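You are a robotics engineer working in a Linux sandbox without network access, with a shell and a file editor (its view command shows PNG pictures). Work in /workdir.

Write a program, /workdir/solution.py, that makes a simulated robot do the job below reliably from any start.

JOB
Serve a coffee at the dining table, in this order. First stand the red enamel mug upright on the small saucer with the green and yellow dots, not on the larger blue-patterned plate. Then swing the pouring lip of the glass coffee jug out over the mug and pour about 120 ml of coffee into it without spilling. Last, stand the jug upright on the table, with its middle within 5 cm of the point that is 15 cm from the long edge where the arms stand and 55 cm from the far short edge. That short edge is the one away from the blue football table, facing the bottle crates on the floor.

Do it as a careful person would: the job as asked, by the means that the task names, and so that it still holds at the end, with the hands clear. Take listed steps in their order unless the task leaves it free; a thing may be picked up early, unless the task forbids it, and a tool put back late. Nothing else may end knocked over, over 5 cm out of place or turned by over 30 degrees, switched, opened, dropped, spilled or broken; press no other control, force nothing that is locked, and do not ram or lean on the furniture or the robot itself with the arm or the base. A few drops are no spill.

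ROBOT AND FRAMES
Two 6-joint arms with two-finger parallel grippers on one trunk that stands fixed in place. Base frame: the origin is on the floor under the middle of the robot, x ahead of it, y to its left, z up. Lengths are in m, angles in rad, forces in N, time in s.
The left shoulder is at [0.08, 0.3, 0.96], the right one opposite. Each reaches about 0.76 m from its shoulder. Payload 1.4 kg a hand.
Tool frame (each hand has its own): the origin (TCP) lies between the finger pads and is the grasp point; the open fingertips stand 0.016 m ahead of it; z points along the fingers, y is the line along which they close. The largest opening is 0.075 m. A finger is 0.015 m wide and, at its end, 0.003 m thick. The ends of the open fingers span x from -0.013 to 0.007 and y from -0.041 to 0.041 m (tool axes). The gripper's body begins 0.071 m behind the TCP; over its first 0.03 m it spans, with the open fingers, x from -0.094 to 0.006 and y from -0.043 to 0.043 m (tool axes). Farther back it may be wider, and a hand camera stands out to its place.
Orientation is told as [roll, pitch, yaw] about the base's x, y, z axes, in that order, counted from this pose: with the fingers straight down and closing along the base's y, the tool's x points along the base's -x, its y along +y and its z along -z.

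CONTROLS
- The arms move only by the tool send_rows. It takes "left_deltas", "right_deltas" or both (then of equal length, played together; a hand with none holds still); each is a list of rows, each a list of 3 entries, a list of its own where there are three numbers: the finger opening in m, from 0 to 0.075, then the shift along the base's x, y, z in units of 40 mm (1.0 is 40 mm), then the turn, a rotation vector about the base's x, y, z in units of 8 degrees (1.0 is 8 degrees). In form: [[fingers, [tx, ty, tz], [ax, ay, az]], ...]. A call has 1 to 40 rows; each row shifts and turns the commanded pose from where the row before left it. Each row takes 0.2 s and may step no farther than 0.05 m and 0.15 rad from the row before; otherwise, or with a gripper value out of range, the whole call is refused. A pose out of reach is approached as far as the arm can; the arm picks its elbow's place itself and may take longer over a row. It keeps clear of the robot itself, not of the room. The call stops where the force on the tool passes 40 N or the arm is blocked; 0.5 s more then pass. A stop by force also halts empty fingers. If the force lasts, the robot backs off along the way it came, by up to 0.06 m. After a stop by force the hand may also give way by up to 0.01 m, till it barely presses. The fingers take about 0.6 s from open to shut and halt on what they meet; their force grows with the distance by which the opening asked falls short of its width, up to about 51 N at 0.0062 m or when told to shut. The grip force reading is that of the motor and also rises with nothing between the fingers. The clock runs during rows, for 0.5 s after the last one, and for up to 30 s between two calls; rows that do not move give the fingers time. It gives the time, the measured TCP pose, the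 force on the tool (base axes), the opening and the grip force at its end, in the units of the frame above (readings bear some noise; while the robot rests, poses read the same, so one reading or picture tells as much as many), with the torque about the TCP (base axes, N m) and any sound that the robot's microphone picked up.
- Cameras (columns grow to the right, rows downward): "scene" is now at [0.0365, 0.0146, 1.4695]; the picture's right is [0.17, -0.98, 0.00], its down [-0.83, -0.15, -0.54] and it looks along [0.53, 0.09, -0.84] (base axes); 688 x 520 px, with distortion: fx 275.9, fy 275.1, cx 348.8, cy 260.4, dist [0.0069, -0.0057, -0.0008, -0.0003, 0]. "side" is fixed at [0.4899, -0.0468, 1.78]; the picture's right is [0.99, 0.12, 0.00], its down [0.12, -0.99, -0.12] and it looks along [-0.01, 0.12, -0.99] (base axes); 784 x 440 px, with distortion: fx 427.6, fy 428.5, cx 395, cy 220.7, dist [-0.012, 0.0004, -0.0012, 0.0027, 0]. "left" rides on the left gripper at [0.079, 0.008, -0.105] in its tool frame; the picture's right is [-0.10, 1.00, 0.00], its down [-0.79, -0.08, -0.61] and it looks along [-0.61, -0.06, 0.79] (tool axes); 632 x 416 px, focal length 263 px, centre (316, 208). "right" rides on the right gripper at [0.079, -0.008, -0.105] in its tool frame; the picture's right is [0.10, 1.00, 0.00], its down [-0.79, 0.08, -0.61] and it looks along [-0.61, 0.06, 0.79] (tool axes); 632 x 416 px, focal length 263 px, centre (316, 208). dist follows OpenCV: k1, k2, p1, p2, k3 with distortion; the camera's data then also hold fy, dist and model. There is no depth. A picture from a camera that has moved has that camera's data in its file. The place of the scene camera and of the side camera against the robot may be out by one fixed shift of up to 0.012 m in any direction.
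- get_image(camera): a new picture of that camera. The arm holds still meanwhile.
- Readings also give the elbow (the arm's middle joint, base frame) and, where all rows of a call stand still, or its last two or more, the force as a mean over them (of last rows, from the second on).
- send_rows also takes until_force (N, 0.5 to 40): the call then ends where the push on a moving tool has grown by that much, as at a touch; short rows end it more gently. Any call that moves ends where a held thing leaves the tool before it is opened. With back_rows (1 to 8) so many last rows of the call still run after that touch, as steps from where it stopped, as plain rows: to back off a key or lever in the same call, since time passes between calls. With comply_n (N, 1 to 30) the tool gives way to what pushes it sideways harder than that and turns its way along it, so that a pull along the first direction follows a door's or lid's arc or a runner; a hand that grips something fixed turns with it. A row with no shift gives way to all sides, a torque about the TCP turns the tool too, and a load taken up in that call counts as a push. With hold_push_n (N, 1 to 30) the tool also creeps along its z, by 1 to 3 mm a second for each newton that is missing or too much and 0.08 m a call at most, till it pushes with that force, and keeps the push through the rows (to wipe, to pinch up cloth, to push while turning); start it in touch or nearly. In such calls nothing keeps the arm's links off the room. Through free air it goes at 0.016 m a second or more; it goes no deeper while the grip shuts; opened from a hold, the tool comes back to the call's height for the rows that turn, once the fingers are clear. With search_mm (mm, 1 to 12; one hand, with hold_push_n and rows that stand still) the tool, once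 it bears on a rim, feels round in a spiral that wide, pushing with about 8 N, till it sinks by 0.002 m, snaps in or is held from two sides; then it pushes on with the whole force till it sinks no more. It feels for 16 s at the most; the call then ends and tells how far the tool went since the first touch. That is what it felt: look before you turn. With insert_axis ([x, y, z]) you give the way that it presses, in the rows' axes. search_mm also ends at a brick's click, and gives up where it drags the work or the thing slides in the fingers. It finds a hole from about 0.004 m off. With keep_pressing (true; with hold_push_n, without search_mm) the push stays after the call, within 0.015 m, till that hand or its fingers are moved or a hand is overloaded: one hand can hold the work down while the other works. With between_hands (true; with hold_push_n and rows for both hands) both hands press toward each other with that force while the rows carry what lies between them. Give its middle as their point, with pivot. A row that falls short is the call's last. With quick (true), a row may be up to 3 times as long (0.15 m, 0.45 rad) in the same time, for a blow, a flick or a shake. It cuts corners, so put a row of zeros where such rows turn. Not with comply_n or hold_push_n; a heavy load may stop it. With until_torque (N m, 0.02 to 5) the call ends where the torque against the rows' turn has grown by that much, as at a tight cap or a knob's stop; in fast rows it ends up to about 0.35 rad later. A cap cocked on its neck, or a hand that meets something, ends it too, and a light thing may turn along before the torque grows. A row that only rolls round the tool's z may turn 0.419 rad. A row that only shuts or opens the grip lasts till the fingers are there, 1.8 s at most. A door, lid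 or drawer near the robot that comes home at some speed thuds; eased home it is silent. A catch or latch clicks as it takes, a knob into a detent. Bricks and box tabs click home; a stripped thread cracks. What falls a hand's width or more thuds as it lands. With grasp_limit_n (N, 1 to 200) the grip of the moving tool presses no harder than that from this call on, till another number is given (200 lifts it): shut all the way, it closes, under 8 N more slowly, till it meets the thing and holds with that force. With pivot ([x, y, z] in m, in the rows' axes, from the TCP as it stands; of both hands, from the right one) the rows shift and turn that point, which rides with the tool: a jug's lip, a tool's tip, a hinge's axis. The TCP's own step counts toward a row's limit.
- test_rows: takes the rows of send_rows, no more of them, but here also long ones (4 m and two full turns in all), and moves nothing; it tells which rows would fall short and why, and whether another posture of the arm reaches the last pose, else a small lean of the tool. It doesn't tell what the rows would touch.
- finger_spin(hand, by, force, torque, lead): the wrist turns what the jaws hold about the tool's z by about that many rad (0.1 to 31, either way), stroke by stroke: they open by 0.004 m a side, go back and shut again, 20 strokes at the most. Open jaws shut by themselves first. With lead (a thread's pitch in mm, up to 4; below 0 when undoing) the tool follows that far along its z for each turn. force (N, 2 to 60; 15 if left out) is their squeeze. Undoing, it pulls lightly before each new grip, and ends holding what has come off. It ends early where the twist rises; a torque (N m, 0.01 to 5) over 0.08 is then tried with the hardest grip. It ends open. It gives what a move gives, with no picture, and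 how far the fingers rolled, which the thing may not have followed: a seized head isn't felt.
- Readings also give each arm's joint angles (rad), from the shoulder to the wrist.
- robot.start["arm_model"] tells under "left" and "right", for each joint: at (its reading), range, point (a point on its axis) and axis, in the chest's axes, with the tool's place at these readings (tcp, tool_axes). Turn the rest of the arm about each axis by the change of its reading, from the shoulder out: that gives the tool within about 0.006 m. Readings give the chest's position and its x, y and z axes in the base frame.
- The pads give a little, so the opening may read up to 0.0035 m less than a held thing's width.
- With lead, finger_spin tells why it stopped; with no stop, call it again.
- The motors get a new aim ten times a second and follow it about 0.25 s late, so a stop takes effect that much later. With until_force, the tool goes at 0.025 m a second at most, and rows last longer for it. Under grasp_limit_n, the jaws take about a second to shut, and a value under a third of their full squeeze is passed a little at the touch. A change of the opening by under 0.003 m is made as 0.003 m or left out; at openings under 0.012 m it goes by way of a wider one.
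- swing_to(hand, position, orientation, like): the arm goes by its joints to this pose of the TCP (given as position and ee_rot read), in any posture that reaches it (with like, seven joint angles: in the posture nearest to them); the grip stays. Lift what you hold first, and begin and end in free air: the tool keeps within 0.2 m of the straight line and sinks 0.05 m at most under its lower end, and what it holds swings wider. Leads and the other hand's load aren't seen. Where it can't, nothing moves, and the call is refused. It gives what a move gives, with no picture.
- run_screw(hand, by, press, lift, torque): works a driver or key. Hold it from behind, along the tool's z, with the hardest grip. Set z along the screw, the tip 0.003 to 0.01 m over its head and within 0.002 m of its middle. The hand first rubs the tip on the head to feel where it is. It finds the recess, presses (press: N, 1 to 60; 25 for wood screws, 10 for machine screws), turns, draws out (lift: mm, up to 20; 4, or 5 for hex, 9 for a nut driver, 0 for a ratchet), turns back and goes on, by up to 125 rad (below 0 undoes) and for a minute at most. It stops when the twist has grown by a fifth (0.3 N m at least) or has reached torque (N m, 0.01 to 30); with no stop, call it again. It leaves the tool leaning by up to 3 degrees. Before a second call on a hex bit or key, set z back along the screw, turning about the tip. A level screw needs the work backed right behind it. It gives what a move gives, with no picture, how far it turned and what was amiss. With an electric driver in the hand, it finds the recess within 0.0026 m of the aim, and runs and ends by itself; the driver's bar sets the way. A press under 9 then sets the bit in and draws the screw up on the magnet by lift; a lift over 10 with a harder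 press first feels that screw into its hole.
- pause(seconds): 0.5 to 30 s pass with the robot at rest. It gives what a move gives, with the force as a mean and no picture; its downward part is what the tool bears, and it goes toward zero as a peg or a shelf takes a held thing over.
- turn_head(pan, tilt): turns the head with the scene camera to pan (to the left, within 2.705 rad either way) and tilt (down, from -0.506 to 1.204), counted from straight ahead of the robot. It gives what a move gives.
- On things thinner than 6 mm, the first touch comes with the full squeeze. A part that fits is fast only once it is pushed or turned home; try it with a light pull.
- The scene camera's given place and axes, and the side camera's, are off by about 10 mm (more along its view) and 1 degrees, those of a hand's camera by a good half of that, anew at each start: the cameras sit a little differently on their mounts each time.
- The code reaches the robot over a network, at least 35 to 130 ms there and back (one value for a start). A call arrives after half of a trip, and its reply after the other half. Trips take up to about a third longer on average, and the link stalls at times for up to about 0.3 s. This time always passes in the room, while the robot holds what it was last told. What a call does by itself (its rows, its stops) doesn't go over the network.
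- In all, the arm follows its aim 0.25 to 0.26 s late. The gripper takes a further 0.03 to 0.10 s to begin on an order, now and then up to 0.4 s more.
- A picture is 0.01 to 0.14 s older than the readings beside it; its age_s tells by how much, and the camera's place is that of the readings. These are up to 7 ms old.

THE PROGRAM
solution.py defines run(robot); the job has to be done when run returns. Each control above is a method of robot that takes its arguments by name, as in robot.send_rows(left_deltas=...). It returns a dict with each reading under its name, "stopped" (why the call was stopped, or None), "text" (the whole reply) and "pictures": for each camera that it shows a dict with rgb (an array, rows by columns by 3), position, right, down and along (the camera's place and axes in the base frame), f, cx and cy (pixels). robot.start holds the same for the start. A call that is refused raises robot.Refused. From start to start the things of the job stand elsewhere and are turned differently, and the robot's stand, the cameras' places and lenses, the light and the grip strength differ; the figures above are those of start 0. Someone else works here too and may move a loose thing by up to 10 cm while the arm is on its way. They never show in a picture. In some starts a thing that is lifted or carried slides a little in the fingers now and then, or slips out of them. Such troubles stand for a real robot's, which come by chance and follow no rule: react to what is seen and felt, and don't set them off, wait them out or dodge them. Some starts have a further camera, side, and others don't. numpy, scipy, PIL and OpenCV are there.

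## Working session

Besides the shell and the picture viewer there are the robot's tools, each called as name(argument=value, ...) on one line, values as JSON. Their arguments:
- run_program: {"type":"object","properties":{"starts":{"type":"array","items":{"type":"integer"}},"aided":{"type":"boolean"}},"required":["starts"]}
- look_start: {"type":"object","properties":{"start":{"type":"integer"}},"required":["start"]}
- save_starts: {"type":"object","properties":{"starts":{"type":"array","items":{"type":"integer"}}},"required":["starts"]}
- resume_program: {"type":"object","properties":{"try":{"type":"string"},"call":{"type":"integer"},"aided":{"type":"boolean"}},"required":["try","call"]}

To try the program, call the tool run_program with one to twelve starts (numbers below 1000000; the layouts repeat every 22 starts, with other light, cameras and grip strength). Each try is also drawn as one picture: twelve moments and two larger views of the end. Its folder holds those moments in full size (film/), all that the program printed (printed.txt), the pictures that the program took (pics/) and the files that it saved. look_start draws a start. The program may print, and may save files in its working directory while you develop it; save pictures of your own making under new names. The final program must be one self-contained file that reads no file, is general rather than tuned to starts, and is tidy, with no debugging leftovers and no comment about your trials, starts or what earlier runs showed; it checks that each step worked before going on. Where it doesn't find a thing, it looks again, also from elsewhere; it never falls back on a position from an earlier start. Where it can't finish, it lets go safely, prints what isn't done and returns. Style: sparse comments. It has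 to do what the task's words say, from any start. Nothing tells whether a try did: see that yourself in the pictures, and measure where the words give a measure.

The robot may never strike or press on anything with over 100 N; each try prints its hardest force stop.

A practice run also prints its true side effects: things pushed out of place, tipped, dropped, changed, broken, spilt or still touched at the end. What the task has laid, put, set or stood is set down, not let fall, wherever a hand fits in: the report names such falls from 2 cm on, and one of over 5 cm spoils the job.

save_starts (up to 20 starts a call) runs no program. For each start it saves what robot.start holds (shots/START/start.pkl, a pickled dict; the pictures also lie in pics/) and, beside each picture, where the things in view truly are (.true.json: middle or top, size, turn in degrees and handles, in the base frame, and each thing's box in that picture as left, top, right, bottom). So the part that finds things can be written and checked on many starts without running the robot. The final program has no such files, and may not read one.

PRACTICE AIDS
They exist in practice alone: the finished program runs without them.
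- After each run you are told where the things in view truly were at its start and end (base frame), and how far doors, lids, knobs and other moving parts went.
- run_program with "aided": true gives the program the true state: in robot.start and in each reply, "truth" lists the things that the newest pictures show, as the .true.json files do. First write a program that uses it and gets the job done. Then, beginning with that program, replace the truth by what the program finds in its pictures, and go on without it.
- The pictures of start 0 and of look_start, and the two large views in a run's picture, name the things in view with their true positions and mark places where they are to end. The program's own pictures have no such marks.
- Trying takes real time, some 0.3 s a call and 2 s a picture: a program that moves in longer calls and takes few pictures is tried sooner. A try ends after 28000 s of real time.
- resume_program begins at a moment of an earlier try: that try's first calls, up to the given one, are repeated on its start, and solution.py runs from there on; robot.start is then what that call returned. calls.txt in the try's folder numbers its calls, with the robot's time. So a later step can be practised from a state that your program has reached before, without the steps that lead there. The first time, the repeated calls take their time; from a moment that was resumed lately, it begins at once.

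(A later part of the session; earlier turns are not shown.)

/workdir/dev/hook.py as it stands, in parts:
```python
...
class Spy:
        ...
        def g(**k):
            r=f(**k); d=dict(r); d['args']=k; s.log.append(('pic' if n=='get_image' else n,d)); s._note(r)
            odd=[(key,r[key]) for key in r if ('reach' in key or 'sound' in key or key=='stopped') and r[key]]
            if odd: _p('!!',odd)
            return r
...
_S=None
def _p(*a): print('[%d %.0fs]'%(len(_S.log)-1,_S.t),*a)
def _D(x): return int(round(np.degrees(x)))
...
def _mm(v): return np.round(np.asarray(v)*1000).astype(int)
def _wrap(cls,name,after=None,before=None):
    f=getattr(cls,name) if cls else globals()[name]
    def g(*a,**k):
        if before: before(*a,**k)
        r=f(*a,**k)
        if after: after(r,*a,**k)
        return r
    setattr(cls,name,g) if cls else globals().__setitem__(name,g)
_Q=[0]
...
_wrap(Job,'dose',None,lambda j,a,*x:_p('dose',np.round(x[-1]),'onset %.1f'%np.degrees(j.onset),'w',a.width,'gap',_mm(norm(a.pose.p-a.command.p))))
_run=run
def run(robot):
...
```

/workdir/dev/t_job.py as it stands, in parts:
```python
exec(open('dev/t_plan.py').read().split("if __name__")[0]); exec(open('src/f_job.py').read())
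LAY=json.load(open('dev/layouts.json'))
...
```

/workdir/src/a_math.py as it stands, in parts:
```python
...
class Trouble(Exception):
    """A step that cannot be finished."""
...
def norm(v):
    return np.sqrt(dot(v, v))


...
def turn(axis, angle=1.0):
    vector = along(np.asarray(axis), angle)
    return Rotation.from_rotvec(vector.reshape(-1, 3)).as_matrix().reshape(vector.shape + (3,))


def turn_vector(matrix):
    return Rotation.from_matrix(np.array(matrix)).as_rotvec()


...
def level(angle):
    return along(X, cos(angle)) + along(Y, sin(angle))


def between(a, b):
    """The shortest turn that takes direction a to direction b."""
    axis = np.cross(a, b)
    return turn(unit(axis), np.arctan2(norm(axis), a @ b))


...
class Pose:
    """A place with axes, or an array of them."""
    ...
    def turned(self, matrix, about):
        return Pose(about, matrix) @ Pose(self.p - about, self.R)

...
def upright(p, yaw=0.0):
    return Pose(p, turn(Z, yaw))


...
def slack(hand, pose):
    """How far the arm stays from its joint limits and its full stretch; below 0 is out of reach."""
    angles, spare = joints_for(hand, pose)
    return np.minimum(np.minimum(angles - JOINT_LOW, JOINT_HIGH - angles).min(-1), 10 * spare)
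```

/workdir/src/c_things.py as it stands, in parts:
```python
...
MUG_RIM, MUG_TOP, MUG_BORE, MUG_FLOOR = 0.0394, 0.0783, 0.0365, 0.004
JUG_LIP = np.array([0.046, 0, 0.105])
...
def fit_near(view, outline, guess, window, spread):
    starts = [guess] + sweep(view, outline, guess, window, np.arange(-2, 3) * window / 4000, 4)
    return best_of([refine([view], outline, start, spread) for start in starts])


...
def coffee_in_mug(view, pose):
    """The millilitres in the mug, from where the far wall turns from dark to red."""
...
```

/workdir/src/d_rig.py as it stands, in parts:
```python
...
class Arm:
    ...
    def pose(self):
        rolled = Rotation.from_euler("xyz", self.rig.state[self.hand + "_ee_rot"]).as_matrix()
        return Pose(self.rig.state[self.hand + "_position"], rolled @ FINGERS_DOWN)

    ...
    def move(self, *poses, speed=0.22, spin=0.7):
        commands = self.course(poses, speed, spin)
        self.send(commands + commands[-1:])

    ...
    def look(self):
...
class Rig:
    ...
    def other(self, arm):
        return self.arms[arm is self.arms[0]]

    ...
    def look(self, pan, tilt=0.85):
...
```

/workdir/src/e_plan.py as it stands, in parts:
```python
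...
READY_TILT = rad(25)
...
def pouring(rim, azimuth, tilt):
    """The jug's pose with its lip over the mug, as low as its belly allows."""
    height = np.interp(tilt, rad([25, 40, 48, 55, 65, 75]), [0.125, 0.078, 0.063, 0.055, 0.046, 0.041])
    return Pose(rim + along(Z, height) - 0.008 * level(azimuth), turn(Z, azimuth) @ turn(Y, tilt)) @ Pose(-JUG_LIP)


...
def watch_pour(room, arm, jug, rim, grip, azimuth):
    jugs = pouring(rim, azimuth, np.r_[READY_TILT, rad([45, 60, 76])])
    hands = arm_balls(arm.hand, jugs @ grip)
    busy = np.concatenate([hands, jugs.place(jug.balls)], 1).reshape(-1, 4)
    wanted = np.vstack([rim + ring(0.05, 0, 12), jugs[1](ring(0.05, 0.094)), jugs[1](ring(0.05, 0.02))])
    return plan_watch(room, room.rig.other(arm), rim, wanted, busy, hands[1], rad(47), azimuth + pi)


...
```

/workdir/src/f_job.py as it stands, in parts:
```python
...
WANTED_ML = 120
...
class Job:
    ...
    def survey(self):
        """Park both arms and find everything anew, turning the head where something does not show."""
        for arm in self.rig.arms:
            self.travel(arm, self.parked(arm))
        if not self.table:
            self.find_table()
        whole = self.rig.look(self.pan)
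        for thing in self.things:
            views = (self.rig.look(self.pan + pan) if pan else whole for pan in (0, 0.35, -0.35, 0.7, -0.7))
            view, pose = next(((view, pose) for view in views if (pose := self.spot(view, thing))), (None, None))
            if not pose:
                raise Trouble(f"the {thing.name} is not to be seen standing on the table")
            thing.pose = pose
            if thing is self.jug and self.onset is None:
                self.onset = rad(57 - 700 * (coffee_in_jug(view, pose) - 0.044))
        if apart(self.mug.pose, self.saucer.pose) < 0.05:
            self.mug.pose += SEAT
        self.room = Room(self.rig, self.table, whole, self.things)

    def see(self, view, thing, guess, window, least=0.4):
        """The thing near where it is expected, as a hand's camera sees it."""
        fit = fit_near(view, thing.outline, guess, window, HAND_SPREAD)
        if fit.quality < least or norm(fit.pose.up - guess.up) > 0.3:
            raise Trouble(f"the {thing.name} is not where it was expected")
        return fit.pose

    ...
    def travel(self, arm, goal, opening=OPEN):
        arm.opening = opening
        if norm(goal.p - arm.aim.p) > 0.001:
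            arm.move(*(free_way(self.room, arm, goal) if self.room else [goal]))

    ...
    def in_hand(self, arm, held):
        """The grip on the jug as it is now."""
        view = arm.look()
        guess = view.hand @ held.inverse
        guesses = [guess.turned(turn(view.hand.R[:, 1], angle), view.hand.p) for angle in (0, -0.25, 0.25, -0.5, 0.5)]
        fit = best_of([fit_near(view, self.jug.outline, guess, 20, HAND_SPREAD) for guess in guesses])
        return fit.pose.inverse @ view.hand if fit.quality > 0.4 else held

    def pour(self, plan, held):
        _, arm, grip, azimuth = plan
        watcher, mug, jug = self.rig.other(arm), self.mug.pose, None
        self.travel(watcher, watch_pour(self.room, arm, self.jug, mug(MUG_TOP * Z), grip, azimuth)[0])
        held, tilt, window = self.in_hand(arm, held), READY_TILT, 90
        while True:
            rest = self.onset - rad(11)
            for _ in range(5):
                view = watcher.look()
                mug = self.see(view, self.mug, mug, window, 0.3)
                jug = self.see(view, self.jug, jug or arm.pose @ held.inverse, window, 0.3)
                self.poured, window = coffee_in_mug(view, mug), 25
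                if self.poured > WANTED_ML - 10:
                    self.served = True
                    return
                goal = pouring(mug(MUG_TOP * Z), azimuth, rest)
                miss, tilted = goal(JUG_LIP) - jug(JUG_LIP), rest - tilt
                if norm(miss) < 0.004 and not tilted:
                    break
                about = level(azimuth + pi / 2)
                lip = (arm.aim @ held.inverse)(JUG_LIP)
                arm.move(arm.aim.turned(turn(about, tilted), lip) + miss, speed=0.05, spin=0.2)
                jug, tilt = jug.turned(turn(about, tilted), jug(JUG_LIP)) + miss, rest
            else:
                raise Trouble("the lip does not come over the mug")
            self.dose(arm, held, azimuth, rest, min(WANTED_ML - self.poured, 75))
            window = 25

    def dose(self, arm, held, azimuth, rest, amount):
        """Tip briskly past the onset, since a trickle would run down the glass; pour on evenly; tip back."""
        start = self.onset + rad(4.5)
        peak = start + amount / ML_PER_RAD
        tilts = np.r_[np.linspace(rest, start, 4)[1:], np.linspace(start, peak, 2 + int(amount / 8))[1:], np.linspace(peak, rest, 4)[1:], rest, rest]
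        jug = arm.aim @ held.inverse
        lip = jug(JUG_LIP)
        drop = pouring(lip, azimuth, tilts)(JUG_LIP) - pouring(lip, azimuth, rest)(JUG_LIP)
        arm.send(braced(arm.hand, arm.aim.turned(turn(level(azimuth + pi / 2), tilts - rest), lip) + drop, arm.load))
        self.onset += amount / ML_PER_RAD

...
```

```bash
cd /workdir && sed -i 's/min(-1), 10 \* spare)/min(-1), 6 * spare)/' src/a_math.py && python3 - <<'E'
s=open('src/f_job.py').read()
a=s.index("    def pour(self"); b=s.index("    def dose(")
s=s[:a]+'''    def pour(self, plan, held):
        _, arm, grip, azimuth = plan
        watcher, seen = self.rig.other(arm), self.mug.pose
        self.travel(watcher, watch_pour(self.room, arm, self.jug, seen(MUG_TOP * Z), grip, azimuth)[0])
        held, tilt, window, offset = self.in_hand(arm, held), READY_TILT, 90, 0 * Z
        while True:
            rest = self.onset - rad(12)
            for _ in range(6):
                view = watcher.look()
                seen = self.see(view, self.mug, seen, window, 0.3)
                self.poured = coffee_in_mug(view, seen)
                if self.poured > WANTED_ML - 10:
                    self.served = True
                    return
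                view.pose = view.pose.turned(between(seen.up, Z), seen.p)
                felt = arm.pose @ held.inverse
                lip = self.see_lip(view, felt + offset, window)
                offset, window = lip - felt(JUG_LIP), 25
                miss, tilted = pouring(seen.p + MUG_TOP * Z, azimuth, rest)(JUG_LIP) - lip, rest - tilt
                if norm(miss) < 0.004 and not tilted:
                    break
                aim = arm.aim.turned(turn(level(azimuth + pi / 2), tilted), (arm.aim @ held.inverse)(JUG_LIP))
                arm.move(aim + miss, speed=0.05, spin=0.2)
                tilt = rest
            else:
                raise Trouble("the lip does not come over the mug")
            self.dose(arm, held, azimuth, rest, min(WANTED_ML - self.poured, 70))

    def see_lip(self, view, guess, window):
        fit = fit_near(view, self.jug.outline, guess, window, [0.04] * 3 + [0.01] * 3)
        if fit.quality < 0.28:
            raise Trouble("the jug is not to be seen over the mug")
        return fit.pose(JUG_LIP)

'''+s[b:]
s=s.replace("rad(57 - 700","rad(55.5 - 700")
open('src/f_job.py','w').write(s)
s=open('dev/hook.py').read()
s=s.replace("_run=run",'''def _true(n):
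    t=_S.T[n]
    if n=='coffee jug': return Pose(t['centre'],turn(Z,rad(t['yaw']+90))@turn(Y,rad(t['tilt'])))@Pose([0.0275,0,-0.0525])
    return upright([*t['centre'][:2],t['foot_top_z'][0]],rad(t['yaw']))@Pose([-0.0185*(n=='enamel mug'),0,0])
_M=[None]
_wrap(None,'coffee_in_mug',lambda r,v,p:_M.__setitem__(0,p))
def _lip(r,j,v,g,w):
    _S.log.append(('note',dict(view=v.pose.p.tolist()+turn_vector(v.pose.R).tolist(),guess=g.p.tolist()+turn_vector(g.R).tolist(),mug=_M[0].p.tolist())))
    x=''
    if 'coffee jug' in _S.T: x='true %s tilt %s'%(_mm(_true('coffee jug')(JUG_LIP)-_true('enamel mug')(MUG_TOP*Z)),_S.T['coffee jug']['tilt'])
    _p('  lip q%.2f'%_Q[0],_mm(r-_M[0].p-MUG_TOP*Z),'felt tilt %.1f'%np.degrees(g.tilt),x)
_wrap(Job,'see_lip',_lip)
_run=run''').replace("%(len(_S.log)-1,_S.t)","%(sum(e[0]!='note' for e in _S.log)-1,_S.t)")
open('dev/hook.py','w').write(s)
E
./mk dev/hook.py
```

```text
(no output)
```

run_program(starts=[0,1,3,4,11,20], aided=true)

```text
start 0: the program ran to its end; ended at 405 s after 223 calls; force stops 0; side effects: none; picture: runs/024_start0/film.png
truly, at the start (base frame, m): enamel mug middle [0.479, 0.267, 0.799], turned -42.0 degrees; painted saucer middle [0.509, 0.034, 0.772], turned -30.0 degrees; coffee jug middle [0.663, -0.167, 0.812], turned -56.0 degrees; dining table top [0.813, 0.177, 0.76], turned 45.0 degrees; green chilli sauce bottle middle [0.558, 0.388, 0.837], turned -45.0 degrees; citronella candle middle [0.495, 0.495, 0.802], turned 45.0 degrees; blue-rimmed glass middle [0.251, 0.491, 0.818], turned 55.0 degrees; palm basket middle [0.721, 0.226, 0.796], turned 45.0 degrees; tostada middle [0.721, 0.225, 0.783], turned -135.0 degrees; tostada middle [0.72, 0.225, 0.779], turned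 45.0 degrees; tostada middle [0.72, 0.226, 0.771], turned -99.0 degrees
truly, at the end (base frame, m): enamel mug middle [0.521, 0.038, 0.807], turned 32.0 degrees; painted saucer middle [0.509, 0.034, 0.772], turned -30.0 degrees; coffee jug middle [0.783, -0.158, 0.812], turned -27.0 degrees; dining table top [0.813, 0.177, 0.76], turned 45.0 degrees; blue-rimmed glass middle [0.251, 0.491, 0.818], turned 55.0 degrees; four-six domino middle [0.882, -0.284, 0.765], turned -169.0 degrees; six-six domino middle [0.931, -0.221, 0.765], turned -124.0 degrees; blank-one domino middle [0.943, -0.338, 0.765], turned -66.0 degrees; blank-two domino middle [0.992, -0.165, 0.765], turned -172.0 degrees; citronella candle middle [0.495, 0.495, 0.802], turned 45.0 degrees; one-three domino middle [0.995, -0.274, 0.765], turned 140.0 degrees; three-four domino middle [1.051, -0.222, 0.765], turned 145.0 degrees; one-two domino middle [1.005, -0.389, 0.765], turned 117.0 degrees; green chilli sauce bottle middle [0.558, 0.388, 0.837], turned -45.0 degrees; three-three domino middle [1.047, -0.108, 0.765], turned -166.0 degrees; two-five domino middle [1.058, -0.333, 0.765], turned 161.0 degrees
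 felt tilt 38.6 true [  0 -10  92] tilt 39
[174 312s]   see mug q0.69 [0 0 0] y0 t1.9
[174 312s]   ml 0.0
[174 312s]   lip q0.47 [-2 -6 85] felt tilt 39.1 true [-4 -3 85] tilt 40
[174 312s] dose 70 onset 50.6 w 0.0164 gap 44
[176 317s]   see mug q0.69 [0 0 0] y0 t1.9
[176 317s]   ml 78.9
[176 317s]   lip q0.47 [-1 -2 82] felt tilt 39.3 true [-1  1 82] tilt 40
[178 319s]   see mug q0.69 [0 0 0] y0 t1.8
[178 319s]   ml 76.3
[178 319s]   lip q0.48 [ -4 -12  75] felt tilt 43.8 true [-6 -8 76] tilt 44
[180 320s]   see mug q0.69 [0 0 0] y0 t1.8
[180 320s]   ml 77.4
[180 320s]   lip q0.44 [ -2 -13  65] felt tilt 44.6 true [-3 -7 67] tilt 45
[182 322s]   see mug q0.69 [0 0 0] y0 t1.8
[182 322s]   ml 77.7
[182 322s]   lip q0.42 [-1 -2 77] felt tilt 44.0 true [-2  0 75] tilt 45
[184 323s]   see mug q0.69 [0 0 0] y0 t1.9
[184 323s]   ml 76.5
[184 323s]   lip q0.45 [-3 -3 72] felt tilt 43.9 true [-4 -2 70] tilt 45
[186 324s]   see mug q0.69 [0 0 0] y0 t1.8
[186 324s]   ml 75.6
[186 324s]   lip q0.45 [ -2 -10  65] felt tilt 44.4 true [-3 -6 65] tilt 45
[188 326s] in hand w 0.0164 [ 3 -2 -1] [ 0. -2.  0.]
[191 340s] carried right w 0.0164 err [-3 -2  0] [-0.  1.  0.] gap 3 F [-5.0, -0.2, 2.9]
the lip does not come over the mug
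[195 349s] survey mug(0.529 0.026 0.768 y30 t0) saucer(0.514 0.029 0.760 y0 t0) jug(0.751 -0.124 0.760 y69 t0) goal [ 0.754 -0.142] onset 56.4
[195 349s] plan right cost 0.9 az 60 dip 7
[197 356s]   see jug q0.58 [-11  10   9] y2 t2.1
[200 359s]   see jug q0.51 [-1  0  0] y0 t2.6
[204 363s]   see jug q0.51 [ 0  1 -2] y0 t0.3
[207 366s]   see jug q0.45 [ 2 -1 -1] y-1 t1.6
[209 368s]   see jug q0.47 [-3 -1  4] y2 t1.0
[209 368s] took jug right w 0.0156 off [ 1 -2 -1] [ 0. -3. -0.]
[210 375s] carried right w 0.0155 err [ 0 -1 -1] [ 0. -0.  0.] gap 52 F [2.0, 0.3, -8.7]
[212 379s] in hand w 0.0155 [ 1 -8  0] [  0.  -0. -15.]
[213 379s]   see mug q0.58 [-18   9  -5] y2 t1.2
[213 379s]   ml 76.6
[213 379s]   lip q0.29 [  3 -40  91] felt tilt 25.4 true [  6   3 118] tilt 28
[215 383s]   see mug q0.58 [0 0 0] y0 t1.1
[215 383s]   ml 76.0
[215 383s]   lip q0.30 [-12 -18  77] felt tilt 44.1 true [ -1  29 104] tilt 46
[217 385s]   see mug q0.57 [ 1  0 -1] y0 t1.3
[217 385s]   ml 78.0
[218 385s] in hand w 0.0155 [ -3 -15   0] [ -0.  -0. -29.]
[221 402s] carried right w 0.0155 err [-2 -1  1] [0. 1. 0.] gap 2 F [-6.4, -2.1, 2.8]
the jug is not to be seen over the mug
Not done: the coffee is not poured
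Not done: the jug is not in its place
[223 405s] END cpu 27

start 1: the program ran to its end; ended at 219 s after 146 calls; force stops 0; side effects: none; picture: runs/024_start1/film.png
truly, at the start (base frame, m): enamel mug middle [0.534, 0.272, 0.799], turned 64.0 degrees; painted saucer middle [0.551, 0.085, 0.772], turned -96.0 degrees; coffee jug middle [0.558, -0.121, 0.812], turned -1.0 degrees; dining table top [0.9, -0.05, 0.76], turned 0.0 degrees; four-six domino middle [0.623, -0.425, 0.765], turned 146.0 degrees; blank-one domino middle [0.628, -0.506, 0.765], turned -111.0 degrees; six-six domino middle [0.702, -0.414, 0.765], turned -169.0 degrees; one-three domino middle [0.71, -0.498, 0.765], turned 95.0 degrees; green chilli sauce bottle middle [0.781, 0.28, 0.837], turned -90.0 degrees; one-two domino middle [0.636, -0.586, 0.765], turned 72.0 degrees; blank-two domino middle [0.785, -0.418, 0.765], turned 143.0 degrees; blue-rimmed glass middle [0.725, 0.57, 0.818], turned 10.0 degrees; two-five domino middle [0.713, -0.583, 0.765], turned 116.0 degrees
truly, at the end (base frame, m): enamel mug middle [0.565, 0.082, 0.807], turned 11.0 degrees; painted saucer middle [0.551, 0.085, 0.772], turned -96.0 degrees; coffee jug middle [0.543, -0.096, 0.812], turned 12.0 degrees; dining table top [0.9, -0.05, 0.76], turned 0.0 degrees; palm basket middle [0.781, 0.05, 0.796], turned 0.0 degrees; tostada middle [0.781, 0.05, 0.783], turned 180.0 degrees; tostada middle [0.781, 0.05, 0.779], turned 0.0 degrees; tostada middle [0.781, 0.05, 0.775], turned 36.0 degrees; tostada middle [0.781, 0.05, 0.771], turned -144.0 degrees; tostada middle [0.781, 0.05, 0.767], turned 144.0 degrees; four-six domino middle [0.623, -0.425, 0.765], turned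 146.0 degrees
see jug q0.71 [ 0 -1 -2] y0 t1.9
[77 108s]   see jug q0.60 [-1  2  0] y0 t2.1
[79 110s]   see FAIL jug q0.15
the jug is not where it was expected
[83 118s] survey mug(0.548 0.075 0.768 y12 t0) saucer(0.535 0.078 0.760 y0 t0) jug(0.547 -0.094 0.760 y96 t0) goal [ 0.61  -0.227] onset 56.9
[83 118s] plan right cost 1.4 az 60 dip 0
[83 118s] shift jug right cost 1.8 dip 50 head 26 -> (0.637 -0.092 0.760 y120 t0) True
[85 124s]   see FAIL jug q0.27
the jug is not where it was expected
[88 131s] survey mug(0.546 0.074 0.768 y12 t0) saucer(0.535 0.078 0.760 y0 t0) jug(0.545 -0.093 0.760 y96 t0) goal [ 0.61  -0.227] onset 56.9
[88 131s] plan right cost 1.3 az 60 dip 0
[88 131s] shift jug right cost 1.8 dip 50 head -44 -> (0.635 -0.092 0.760 y120 t0) True
[90 137s]   see jug q0.66 [ 0 20  7] y4 t1.2
[94 141s]   see jug q0.72 [ 3 -5 -1] y-1 t2.2
[98 145s]   see jug q0.71 [-1  0 -1] y0 t2.3
[102 148s]   see jug q0.59 [-1  0  0] y0 t2.5
[104 150s]   see FAIL jug q0.15
the jug is not where it was expected
[108 158s] survey mug(0.547 0.074 0.768 y12 t0) saucer(0.535 0.078 0.760 y0 t0) jug(0.538 -0.082 0.760 y105 t0) goal [ 0.61  -0.227] onset 56.9
[108 158s] plan right cost 1.4 az 60 dip 0
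[108 158s] shift jug right cost 1.7 dip 50 head -35 -> (0.598 -0.082 0.760 y130 t0) True
[110 165s]   see jug q0.70 [ 3 16  6] y2 t1.8
[114 168s]   see jug q0.69 [ 0 -3  0] y-1 t2.4
[117 172s]   see jug q0.73 [-1  0 -1] y0 t2.6
[119 173s]   see jug q0.62 [0 1 0] y0 t2.5
[121 175s]   see FAIL jug q0.21
the jug is not where it was expected
[125 183s] survey mug(0.548 0.075 0.768 y12 t0) saucer(0.535 0.078 0.760 y0 t0) jug(0.531 -0.077 0.760 y108 t0) goal [ 0.61  -0.227] onset 56.9
[125 183s] plan right cost 1.4 az 60 dip 0
[125 183s] shift jug right cost 1.8 dip 50 head 28 -> (0.652 -0.115 0.760 y120 t0) True
[127 190s]   see jug q0.46 [16 16 10] y-2 t3.3
[131 195s]   see jug q0.68 [-3 -3  1] y2 t4.3
[134 197s]   see jug q0.74 [ 0 -1  0] y-1 t4.4
[137 200s]   see jug q0.65 [0 0 0] y3 t4.6
[139 202s]   see FAIL jug q0.18
the jug is not where it was expected
[143 210s] survey mug(0.550 0.075 0.768 y9 t0) saucer(0.535 0.078 0.760 y0 t0) jug(0.529 -0.078 0.760 y105 t0) goal [ 0.61  -0.227] onset 56.9
[143 210s] plan right cost 1.5 az 60 dip 0
[143 210s] shift jug right cost 1.9 dip 50 head 25 -> (0.650 -0.116 0.760 y120 t0) True
[145 216s]   see FAIL jug q0.34
the jug is not where it was expected
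Not done: the coffee is not poured
Not done: the jug is not in its place
[146 219s] END cpu 24

start 3: the program ran to its end; ended at 213 s after 152 calls; force stops 0; side effects: none; picture: runs/024_start3/film.png
truly, at the start (base frame, m): enamel mug middle [0.653, 0.267, 0.799], turned 140.0 degrees; painted saucer middle [0.543, -0.04, 0.772], turned 166.0 degrees; coffee jug middle [0.5, -0.261, 0.812], turned -151.0 degrees; dining table top [0.85, -0.15, 0.76], turned 0.0 degrees; four-six domino middle [0.573, -0.525, 0.765], turned 146.0 degrees; blue-rimmed glass middle [0.675, 0.47, 0.818], turned 10.0 degrees; six-six domino middle [0.652, -0.514, 0.765], turned -169.0 degrees; blank-one domino middle [0.578, -0.606, 0.765], turned -111.0 degrees; one-three domino middle [0.66, -0.598, 0.765], turned 95.0 degrees; blank-two domino middle [0.735, -0.518, 0.765], turned 143.0 degrees; one-two domino middle [0.586, -0.686, 0.765], turned 72.0 degrees
truly, at the end (base frame, m): enamel mug middle [0.522, -0.028, 0.807], turned 166.0 degrees; painted saucer middle [0.543, -0.04, 0.772], turned 167.0 degrees; coffee jug middle [0.487, -0.241, 0.812], turned -150.0 degrees; dining table top [0.85, -0.15, 0.76], turned 0.0 degrees; four-six domino middle [0.573, -0.525, 0.765], turned 146.0 degrees; six-six domino middle [0.652, -0.514, 0.765], turned -169.0 degrees; blank-one domino middle [0.578, -0.606, 0.765], turned -111.0 degrees; blank-two domino middle [0.735, -0.518, 0.765], turned 143.0 degrees; one-three domino middle [0.66, -0.598, 0.765], turned 95.0 degrees
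cost 2.2 dip 50 head -60 -> (0.568 -0.272 0.760 y20 t0) True
[67 102s]   see jug q0.75 [-5 -6 -4] y2 t1.7
[71 106s]   see jug q0.72 [ 1 -2  0] y0 t1.7
[75 110s]   see jug q0.70 [0 1 0] y0 t1.7
[79 114s]   see jug q0.61 [ 0 -1  0] y1 t1.6
[81 115s]   see FAIL jug q0.20
the jug is not where it was expected
[85 122s] survey mug(0.550 -0.026 0.768 y165 t0) saucer(0.542 -0.033 0.760 y0 t0) jug(0.509 -0.269 0.760 y-66 t0) goal [ 0.586 -0.308] onset 55.6
[85 122s] plan right cost 0.9 az 60 dip 7
[85 122s] shift jug right cost 2.3 dip 50 head -56 -> (0.569 -0.269 0.760 y20 t0) True
[87 128s]   see jug q0.74 [-6 -5 -5] y3 t1.7
[90 131s]   see jug q0.68 [ 0 -2  0] y1 t1.8
[92 133s]   see jug q0.71 [0 0 0] y0 t1.7
[94 134s]   see jug q0.65 [1 0 0] y0 t1.6
[96 136s]   see FAIL jug q0.25
the jug is not where it was expected
[100 143s] survey mug(0.550 -0.026 0.768 y165 t0) saucer(0.542 -0.033 0.760 y0 t0) jug(0.504 -0.266 0.760 y-63 t0) goal [ 0.586 -0.308] onset 55.6
[100 143s] plan right cost 0.9 az 60 dip 7
[100 143s] shift jug right cost 2.3 dip 50 head -53 -> (0.564 -0.267 0.760 y20 t0) True
[102 149s]   see jug q0.77 [-6 -5 -5] y2 t1.7
[105 152s]   see jug q0.68 [ 0 -2  0] y1 t1.9
[109 156s]   see jug q0.71 [1 0 0] y0 t1.7
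[112 159s]   see jug q0.65 [ 1 -1  0] y0 t1.6
[114 160s]   see FAIL jug q0.26
the jug is not where it was expected
[118 167s] survey mug(0.550 -0.026 0.768 y165 t0) saucer(0.542 -0.033 0.760 y0 t0) jug(0.501 -0.263 0.760 y-63 t0) goal [ 0.586 -0.308] onset 55.6
[118 167s] plan right cost 0.9 az 60 dip 7
[118 167s] shift jug right cost 2.3 dip 50 head -53 -> (0.561 -0.263 0.760 y20 t0) True
[120 173s]   see jug q0.74 [-5 -7 -4] y3 t1.7
[123 177s]   see jug q0.69 [ 0 -1  0] y1 t1.9
[125 178s]   see jug q0.68 [0 0 0] y0 t1.7
[129 182s]   see jug q0.67 [1 0 0] y-1 t1.5
[131 184s]   see FAIL jug q0.26
the jug is not where it was expected
[135 191s] survey mug(0.550 -0.026 0.768 y165 t0) saucer(0.542 -0.033 0.760 y0 t0) jug(0.499 -0.260 0.760 y-57 t0) goal [ 0.586 -0.308] onset 55.6
[135 191s] plan right cost 0.9 az 60 dip 7
[135 191s] shift jug right cost 2.3 dip 50 head -57 -> (0.559 -0.260 0.760 y20 t0) True
[137 197s]   see jug q0.76 [-6 -5 -4] y1 t1.8
[140 200s]   see jug q0.69 [ 0 -3  0] y0 t1.8
[144 204s]   see jug q0.65 [1 0 1] y1 t1.6
[148 207s]   see jug q0.64 [ 0  0 -1] y0 t1.6
[150 209s]   see FAIL jug q0.21
the jug is not where it was expected
Not done: the coffee is not poured
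Not done: the jug is not in its place
[152 213s] END cpu 26

start 4: the program ran to its end; ended at 235 s after 165 calls; force stops 0; side effects: none; picture: runs/024_start4/film.png
truly, at the start (base frame, m): enamel mug middle [0.631, 0.414, 0.799], turned -62.0 degrees; painted saucer middle [0.533, 0.186, 0.772], turned -159.0 degrees; coffee jug middle [0.682, -0.104, 0.812], turned 77.0 degrees; dining table top [0.85, 0.0, 0.76], turned 0.0 degrees; four-six domino middle [0.573, -0.375, 0.765], turned 146.0 degrees; blank-one domino middle [0.578, -0.456, 0.765], turned -111.0 degrees; six-six domino middle [0.652, -0.364, 0.765], turned -169.0 degrees; one-two domino middle [0.586, -0.536, 0.765], turned 72.0 degrees; blank-two domino middle [0.735, -0.368, 0.765], turned 143.0 degrees; two-five domino middle [0.663, -0.533, 0.765], turned 116.0 degrees; two-six domino middle [0.575, -0.618, 0.765], turned 58.0 degrees; three-four domino middle [0.736, -0.45, 0.765], turned 100.0 degrees; blue-rimmed glass middle [0.675, 0.62, 0.818], turned 10.0 degrees; three-three domino middle [0.814, -0.367, 0.765], turned 149.0 degrees; two-two domino middle [0.666, -0.627, 0.765], turned -17.0 degrees
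truly, at the end (base frame, m): enamel mug middle [0.546, 0.177, 0.807], turned -12.0 degrees; painted saucer middle [0.533, 0.186, 0.772], turned -159.0 degrees; coffee jug middle [0.645, -0.094, 0.812], turned 99.0 degrees; dining table top [0.85, 0.0, 0.76], turned 0.0 degrees; four-six domino middle [0.573, -0.375, 0.765], turned 146.0 degrees; six-six domino middle [0.652, -0.364, 0.765], turned -169.0 degrees; blank-two domino middle [0.735, -0.368, 0.765], turned 143.0 degrees; palm basket middle [0.773, 0.1, 0.796], turned 0.0 degrees; tostada middle [0.773, 0.1, 0.783], turned 180.0 degrees; blank-one domino middle [0.578, -0.456, 0.765], turned -111.0 degrees; one-three domino middle [0.66, -0.448, 0.765], turned 95.0 degrees; three-three domino middle [0.814, -0.367, 0.765], turned 149.0 degrees; three-four domino middle [0.736, -0.45, 0.765], turned 100.0 degrees; one-four domino middle [0.815, -0.449, 0.765], turned 102.0 degrees; blank-blank domino middle [0.902, -0.356, 0.765], turned 126.0 degrees; two-five domino middle [0.663, -0.533, 0.765], turned 116.0 degrees
.123 0.760 y-120 t0) True
[75 114s]   see jug q0.69 [-8 -5 10] y-3 t2.7
[79 118s]   see jug q0.62 [ 1 -1 -2] y-1 t3.2
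[83 121s]   see jug q0.58 [-1  2 -1] y0 t3.3
[85 122s]   see jug q0.54 [-1  0 -1] y0 t3.5
[87 124s]   see FAIL jug q0.24
the jug is not where it was expected
[91 132s] survey mug(0.539 0.196 0.768 y-12 t0) saucer(0.530 0.198 0.760 y0 t0) jug(0.641 -0.084 0.760 y171 t0) goal [ 0.583 -0.154] onset 57.2
[91 132s] plan left cost 4.0 az -54 dip 14
[91 132s] shift jug right cost 2.4 dip 42 head -19 -> (0.611 -0.124 0.760 y-120 t0) True
[93 140s]   see jug q0.72 [ 2 -6 14] y-5 t3.9
[97 143s]   see jug q0.73 [ 1 -2 -1] y0 t4.3
[101 147s]   see jug q0.64 [ 0  1 -2] y0 t4.3
[104 149s]   see jug q0.64 [-1  1 -1] y0 t4.5
[106 151s]   see FAIL jug q0.20
the jug is not where it was expected
[110 159s] survey mug(0.538 0.196 0.768 y-12 t0) saucer(0.530 0.198 0.760 y0 t0) jug(0.633 -0.084 0.760 y177 t0) goal [ 0.583 -0.154] onset 57.2
[110 159s] plan left cost 4.0 az -54 dip 14
[110 159s] shift jug right cost 2.2 dip 50 head -23 -> (0.603 -0.124 0.760 y-120 t0) True
[112 166s]   see jug q0.77 [ 6 -7 12] y-4 t4.0
[116 170s]   see jug q0.67 [-1 -2 -1] y0 t3.9
[120 174s]   see jug q0.64 [-1  1 -1] y0 t3.9
[124 177s]   see jug q0.62 [ 0  0 -1] y0 t4.0
[126 179s]   see FAIL jug q0.25
the jug is not where it was expected
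[130 187s] survey mug(0.538 0.196 0.768 y-12 t0) saucer(0.530 0.198 0.760 y0 t0) jug(0.630 -0.083 0.760 y-171 t0) goal [ 0.583 -0.154] onset 57.2
[130 187s] plan left cost 4.0 az -54 dip 14
[130 187s] shift jug right cost 2.0 dip 50 head -21 -> (0.600 -0.123 0.760 y-120 t0) True
[132 194s]   see jug q0.70 [ 3 -6 12] y-7 t3.8
[136 198s]   see jug q0.62 [-1 -2 -1] y0 t3.9
[139 200s]   see jug q0.60 [-1  1 -1] y0 t4.0
[142 203s]   see jug q0.55 [ 0  0 -1] y0 t4.1
[144 204s]   see FAIL jug q0.21
the jug is not where it was expected
[148 212s] survey mug(0.538 0.196 0.768 y-12 t0) saucer(0.530 0.198 0.760 y0 t0) jug(0.631 -0.085 0.760 y-174 t0) goal [ 0.583 -0.154] onset 57.2
[148 212s] plan left cost 4.0 az -54 dip 14
[148 212s] shift jug right cost 2.0 dip 50 head -14 -> (0.601 -0.125 0.760 y-120 t0) True
[150 219s]   see jug q0.74 [ 0 -7 11] y-4 t3.5
[154 223s]   see jug q0.66 [-1 -2  0] y0 t3.4
[158 227s]   see jug q0.67 [ 0  1 -1] y0 t3.6
[161 229s]   see jug q0.64 [ 0  0 -1] y0 t3.6
[163 231s]   see FAIL jug q0.22
the jug is not where it was expected
Not done: the coffee is not poured
Not done: the jug is not in its place
[165 235s] END cpu 29

start 11: the program ran to its end; ended at 216 s after 143 calls; force stops 0; side effects: none; picture: runs/024_start11/film.png
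truly, at the start (base frame, m): enamel mug middle [0.478, 0.275, 0.799], turned -18.0 degrees; painted saucer middle [0.426, 0.092, 0.772], turned -125.0 degrees; coffee jug middle [0.622, -0.169, 0.812], turned 140.0 degrees; dining table top [0.742, 0.177, 0.76], turned 45.0 degrees; green chilli sauce bottle middle [0.558, 0.361, 0.837], turned -45.0 degrees; citronella candle middle [0.424, 0.495, 0.802], turned 45.0 degrees; blue-rimmed glass middle [0.18, 0.491, 0.818], turned 55.0 degrees; palm basket middle [0.721, 0.199, 0.796], turned 45.0 degrees; tostada middle [0.721, 0.198, 0.783], turned -135.0 degrees; tostada middle [0.72, 0.198, 0.779], turned 45.0 degrees; tostada middle [0.72, 0.199, 0.771], turned -99.0 degrees; four-six domino middle [0.812, -0.284, 0.765], turned -169.0 degrees; painted plate middle [0.622, 0.651, 0.772], turned 120.0 degrees
truly, at the end (base frame, m): enamel mug middle [0.434, 0.102, 0.807], turned 49.0 degrees; painted saucer middle [0.426, 0.092, 0.772], turned -125.0 degrees; coffee jug middle [0.599, -0.17, 0.812], turned 170.0 degrees; dining table top [0.742, 0.177, 0.76], turned 45.0 degrees; blue-rimmed glass middle [0.18, 0.491, 0.818], turned 55.0 degrees; citronella candle middle [0.424, 0.495, 0.802], turned 45.0 degrees; four-six domino middle [0.812, -0.284, 0.765], turned -169.0 degrees; six-six domino middle [0.86, -0.221, 0.765], turned -124.0 degrees; blue-rimmed glass middle [0.428, 0.739, 0.818], turned -136.0 degrees; green chilli sauce bottle middle [0.558, 0.361, 0.837], turned -45.0 degrees; blank-one domino middle [0.872, -0.338, 0.765], turned -66.0 degrees; palm basket middle [0.721, 0.199, 0.796], turned 45.0 degrees; tostada middle [0.721, 0.198, 0.783], turned -135.0 degrees; tostada middle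 [0.72, 0.198, 0.779], turned 45.0 degrees; tostada middle [0.72, 0.199, 0.771], turned -99.0 degrees
goal [ 0.671 -0.135] onset 61.0
[68 100s] plan right cost 0.3 az 78 dip 14
[68 100s] shift jug right cost 5.4 dip 42 head 80 -> (0.600 -0.163 0.760 y136 t0) False
[70 107s]   see jug q0.66 [-6  4 -5] y-1 t2.0
[74 112s]   see jug q0.54 [10 18  2] y-5 t1.7
the jug has shifted
[77 119s] survey mug(0.432 0.084 0.768 y45 t0) saucer(0.426 0.084 0.760 y0 t0) jug(0.617 -0.187 0.760 y-129 t0) goal [ 0.671 -0.135] onset 61.0
[77 119s] plan right cost 0.3 az 78 dip 14
[77 119s] shift jug right cost 4.0 dip 42 head 51 -> (0.589 -0.159 0.760 y110 t0) True
[79 126s]   see jug q0.68 [-8  4 -5] y1 t2.0
[83 130s]   see jug q0.69 [0 1 1] y0 t1.8
[87 134s]   see jug q0.60 [-1  1  0] y0 t1.7
[91 138s]   see jug q0.63 [1 1 1] y0 t1.6
[93 139s]   see FAIL jug q0.22
the jug is not where it was expected
[97 148s] survey mug(0.432 0.084 0.768 y45 t0) saucer(0.426 0.084 0.760 y0 t0) jug(0.612 -0.195 0.760 y-117 t0) goal [ 0.671 -0.135] onset 61.0
[97 148s] plan right cost 0.3 az 78 dip 14
[97 148s] shift jug right cost 5.4 dip 42 head 53 -> (0.629 -0.178 0.760 y137 t0) False
[99 155s]   see jug q0.66 [-7  6 -5] y-1 t1.9
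[103 159s]   see jug q0.61 [0 1 1] y0 t1.8
[107 163s]   see jug q0.52 [-1  1  0] y0 t1.8
[111 166s]   see jug q0.59 [1 4 2] y0 t1.3
[113 168s]   see FAIL jug q0.25
the jug is not where it was expected
[117 177s] survey mug(0.432 0.084 0.768 y45 t0) saucer(0.426 0.084 0.760 y0 t0) jug(0.604 -0.200 0.760 y-106 t0) goal [ 0.671 -0.135] onset 61.0
[117 177s] plan right cost 0.3 az 78 dip 14
[117 177s] shift jug right cost 4.9 dip 42 head -66 -> (0.597 -0.151 0.760 y20 t0) True
[119 183s]   see jug q0.70 [-8 10  4] y3 t1.7
[123 187s]   see jug q0.65 [ 10 -14  -1] y6 t1.9
the jug has shifted
[124 189s] !! [('right hand out of reach, approached as far as the arm can', 'row 7 (row 7: joint 4 at its end (1 is at the shoulder); short by 0.007 m and 0.017 rad)')]
[126 193s] survey mug(0.432 0.084 0.768 y45 t0) saucer(0.426 0.084 0.760 y0 t0) jug(0.611 -0.209 0.760 y-96 t0) goal [ 0.671 -0.135] onset 61.0
[126 193s] plan right cost 0.3 az 78 dip 14
[126 193s] shift jug right cost 3.4 dip 42 head -56 -> (0.603 -0.160 0.760 y20 t0) True
[128 199s]   see jug q0.74 [-6  8  4] y0 t1.9
[132 203s]   see jug q0.63 [ 0 -3 -1] y-1 t2.2
[136 207s]   see jug q0.58 [-1  3 -1] y1 t2.0
[139 210s]   see jug q0.59 [ 0 -2  0] y2 t2.5
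[141 211s]   see FAIL jug q0.22
the jug is not where it was expected
Not done: the coffee is not poured
Not done: the jug is not in its place
[143 216s] END cpu 24

start 20: the program ran to its end; ended at 181 s after 133 calls; force stops 0; side effects: none; picture: runs/024_start20/film.png
truly, at the start (base frame, m): enamel mug middle [0.522, -0.006, 0.799], turned -1.0 degrees; painted saucer middle [0.486, -0.161, 0.772], turned 69.0 degrees; coffee jug middle [0.467, -0.447, 0.812], turned 173.0 degrees; dining table top [0.8, -0.2, 0.76], turned 0.0 degrees; blue-rimmed glass middle [0.625, 0.42, 0.818], turned 10.0 degrees; four-six domino middle [0.523, -0.575, 0.765], turned 146.0 degrees; six-six domino middle [0.602, -0.564, 0.765], turned -169.0 degrees; blank-one domino middle [0.528, -0.656, 0.765], turned -111.0 degrees; blank-two domino middle [0.685, -0.568, 0.765], turned 143.0 degrees; citronella candle middle [0.8, 0.25, 0.802], turned 0.0 degrees; palm basket middle [0.8, -0.239, 0.796], turned 0.0 degrees; tostada middle [0.8, -0.239, 0.783], turned -180.0 degrees; one-three domino middle [0.61, -0.648, 0.765], turned 95.0 degrees
truly, at the end (base frame, m): enamel mug middle [0.498, -0.157, 0.807], turned 4.0 degrees; painted saucer middle [0.486, -0.161, 0.772], turned 69.0 degrees; coffee jug middle [0.457, -0.418, 0.812], turned -170.0 degrees; dining table top [0.8, -0.2, 0.76], turned 0.0 degrees; four-six domino middle [0.523, -0.575, 0.765], turned 146.0 degrees; six-six domino middle [0.602, -0.564, 0.765], turned -169.0 degrees; blank-one domino middle [0.528, -0.656, 0.765], turned -111.0 degrees; one-three domino middle [0.61, -0.648, 0.765], turned 95.0 degrees; blank-two domino middle [0.685, -0.568, 0.765],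 turned 143.0 degrees; one-two domino middle [0.536, -0.736, 0.765], turned 72.0 degrees; three-four domino middle [0.686, -0.65, 0.765], turned 100.0 degrees; two-five domino middle [0.613, -0.733, 0.765], turned 116.0 degrees; three-three domino middle [0.764, -0.567, 0.765], turned 149.0 degrees; palm basket middle [0.8, -0.239, 0.796], turned 0.0 degrees; tostada middle [0.8, -0.239, 0.783], turned -180.0 degrees; blank-three domino middle [0.685, -0.727, 0.765], turned 155.0 degrees
t0) saucer(0.499 -0.177 0.760 y3 t0) jug(0.481 -0.487 0.760 y-96 t0) goal [ 0.546 -0.388] onset 55.6
[59 81s] plan right cost 1.2 az 54 dip 14
[59 81s] shift jug right cost 2.1 dip 50 head -86 -> (0.481 -0.487 0.760 y-10 t0) True
[61 87s]   see jug q0.65 [-19  25  -7] y-4 t2.5
[64 90s]   see jug q0.61 [ 0 -3  0] y2 t2.5
[67 92s]   see jug q0.64 [1 0 1] y5 t2.4
[70 95s]   see jug q0.61 [ 1 -1  0] y1 t2.1
[72 96s]   see FAIL jug q0.22
the jug is not where it was expected
[76 103s] survey mug(0.505 -0.179 0.768 y3 t0) saucer(0.498 -0.177 0.760 y3 t0) jug(0.479 -0.480 0.760 y-87 t0) goal [ 0.546 -0.388] onset 55.6
[76 103s] plan right cost 1.2 az 54 dip 14
[76 103s] shift jug right cost 2.0 dip 50 head -77 -> (0.479 -0.480 0.760 y-10 t0) True
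[78 108s]   see jug q0.67 [-20  26  -7] y-3 t2.4
[82 112s]   see jug q0.72 [ 0 -3  0] y5 t2.3
[85 115s]   see jug q0.64 [ 1 -1  1] y1 t2.2
[87 116s]   see jug q0.63 [1 0 1] y0 t2.1
[89 118s]   see FAIL jug q0.25
the jug is not where it was expected
[93 125s] survey mug(0.506 -0.179 0.768 y3 t0) saucer(0.498 -0.177 0.760 y3 t0) jug(0.481 -0.478 0.760 y-84 t0) goal [ 0.546 -0.388] onset 55.6
[93 125s] plan right cost 1.2 az 54 dip 14
[93 125s] shift jug right cost 2.0 dip 50 head -84 -> (0.481 -0.478 0.760 y-10 t0) True
[95 131s]   see FAIL jug q0.38
the jug is not where it was expected
[98 136s] survey mug(0.506 -0.179 0.768 y3 t0) saucer(0.498 -0.177 0.760 y3 t0) jug(0.480 -0.476 0.760 y-84 t0) goal [ 0.546 -0.388] onset 55.6
[98 136s] plan right cost 1.2 az 54 dip 14
[98 136s] shift jug right cost 2.0 dip 50 head -84 -> (0.480 -0.476 0.760 y-10 t0) True
[100 142s]   see jug q0.68 [-22  28  -7] y-8 t2.5
[103 144s]   see jug q0.58 [ 0 -2  0] y3 t2.6
[106 147s]   see jug q0.67 [ 1 -2  1] y6 t2.5
[110 151s]   see jug q0.56 [ 1 -1  1] y1 t2.0
[112 153s]   see FAIL jug q0.16
the jug is not where it was expected
[116 159s] survey mug(0.505 -0.179 0.768 y3 t0) saucer(0.498 -0.177 0.760 y3 t0) jug(0.480 -0.467 0.760 y-81 t0) goal [ 0.546 -0.388] onset 55.6
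[116 159s] plan right cost 1.2 az 54 dip 14
[116 159s] shift jug right cost 1.9 dip 50 head -81 -> (0.480 -0.467 0.760 y-10 t0) True
[118 165s]   see jug q0.51 [-25  31  -4] y-4 t3.9
[121 168s]   see jug q0.56 [ 3 -6 -3] y0 t2.6
[125 172s]   see jug q0.67 [ 1 -2  1] y4 t2.4
[129 175s]   see jug q0.57 [1 0 0] y1 t2.2
[131 177s]   see FAIL jug q0.20
the jug is not where it was expected
Not done: the coffee is not poured
Not done: the jug is not in its place
[133 181s] END cpu 25
```

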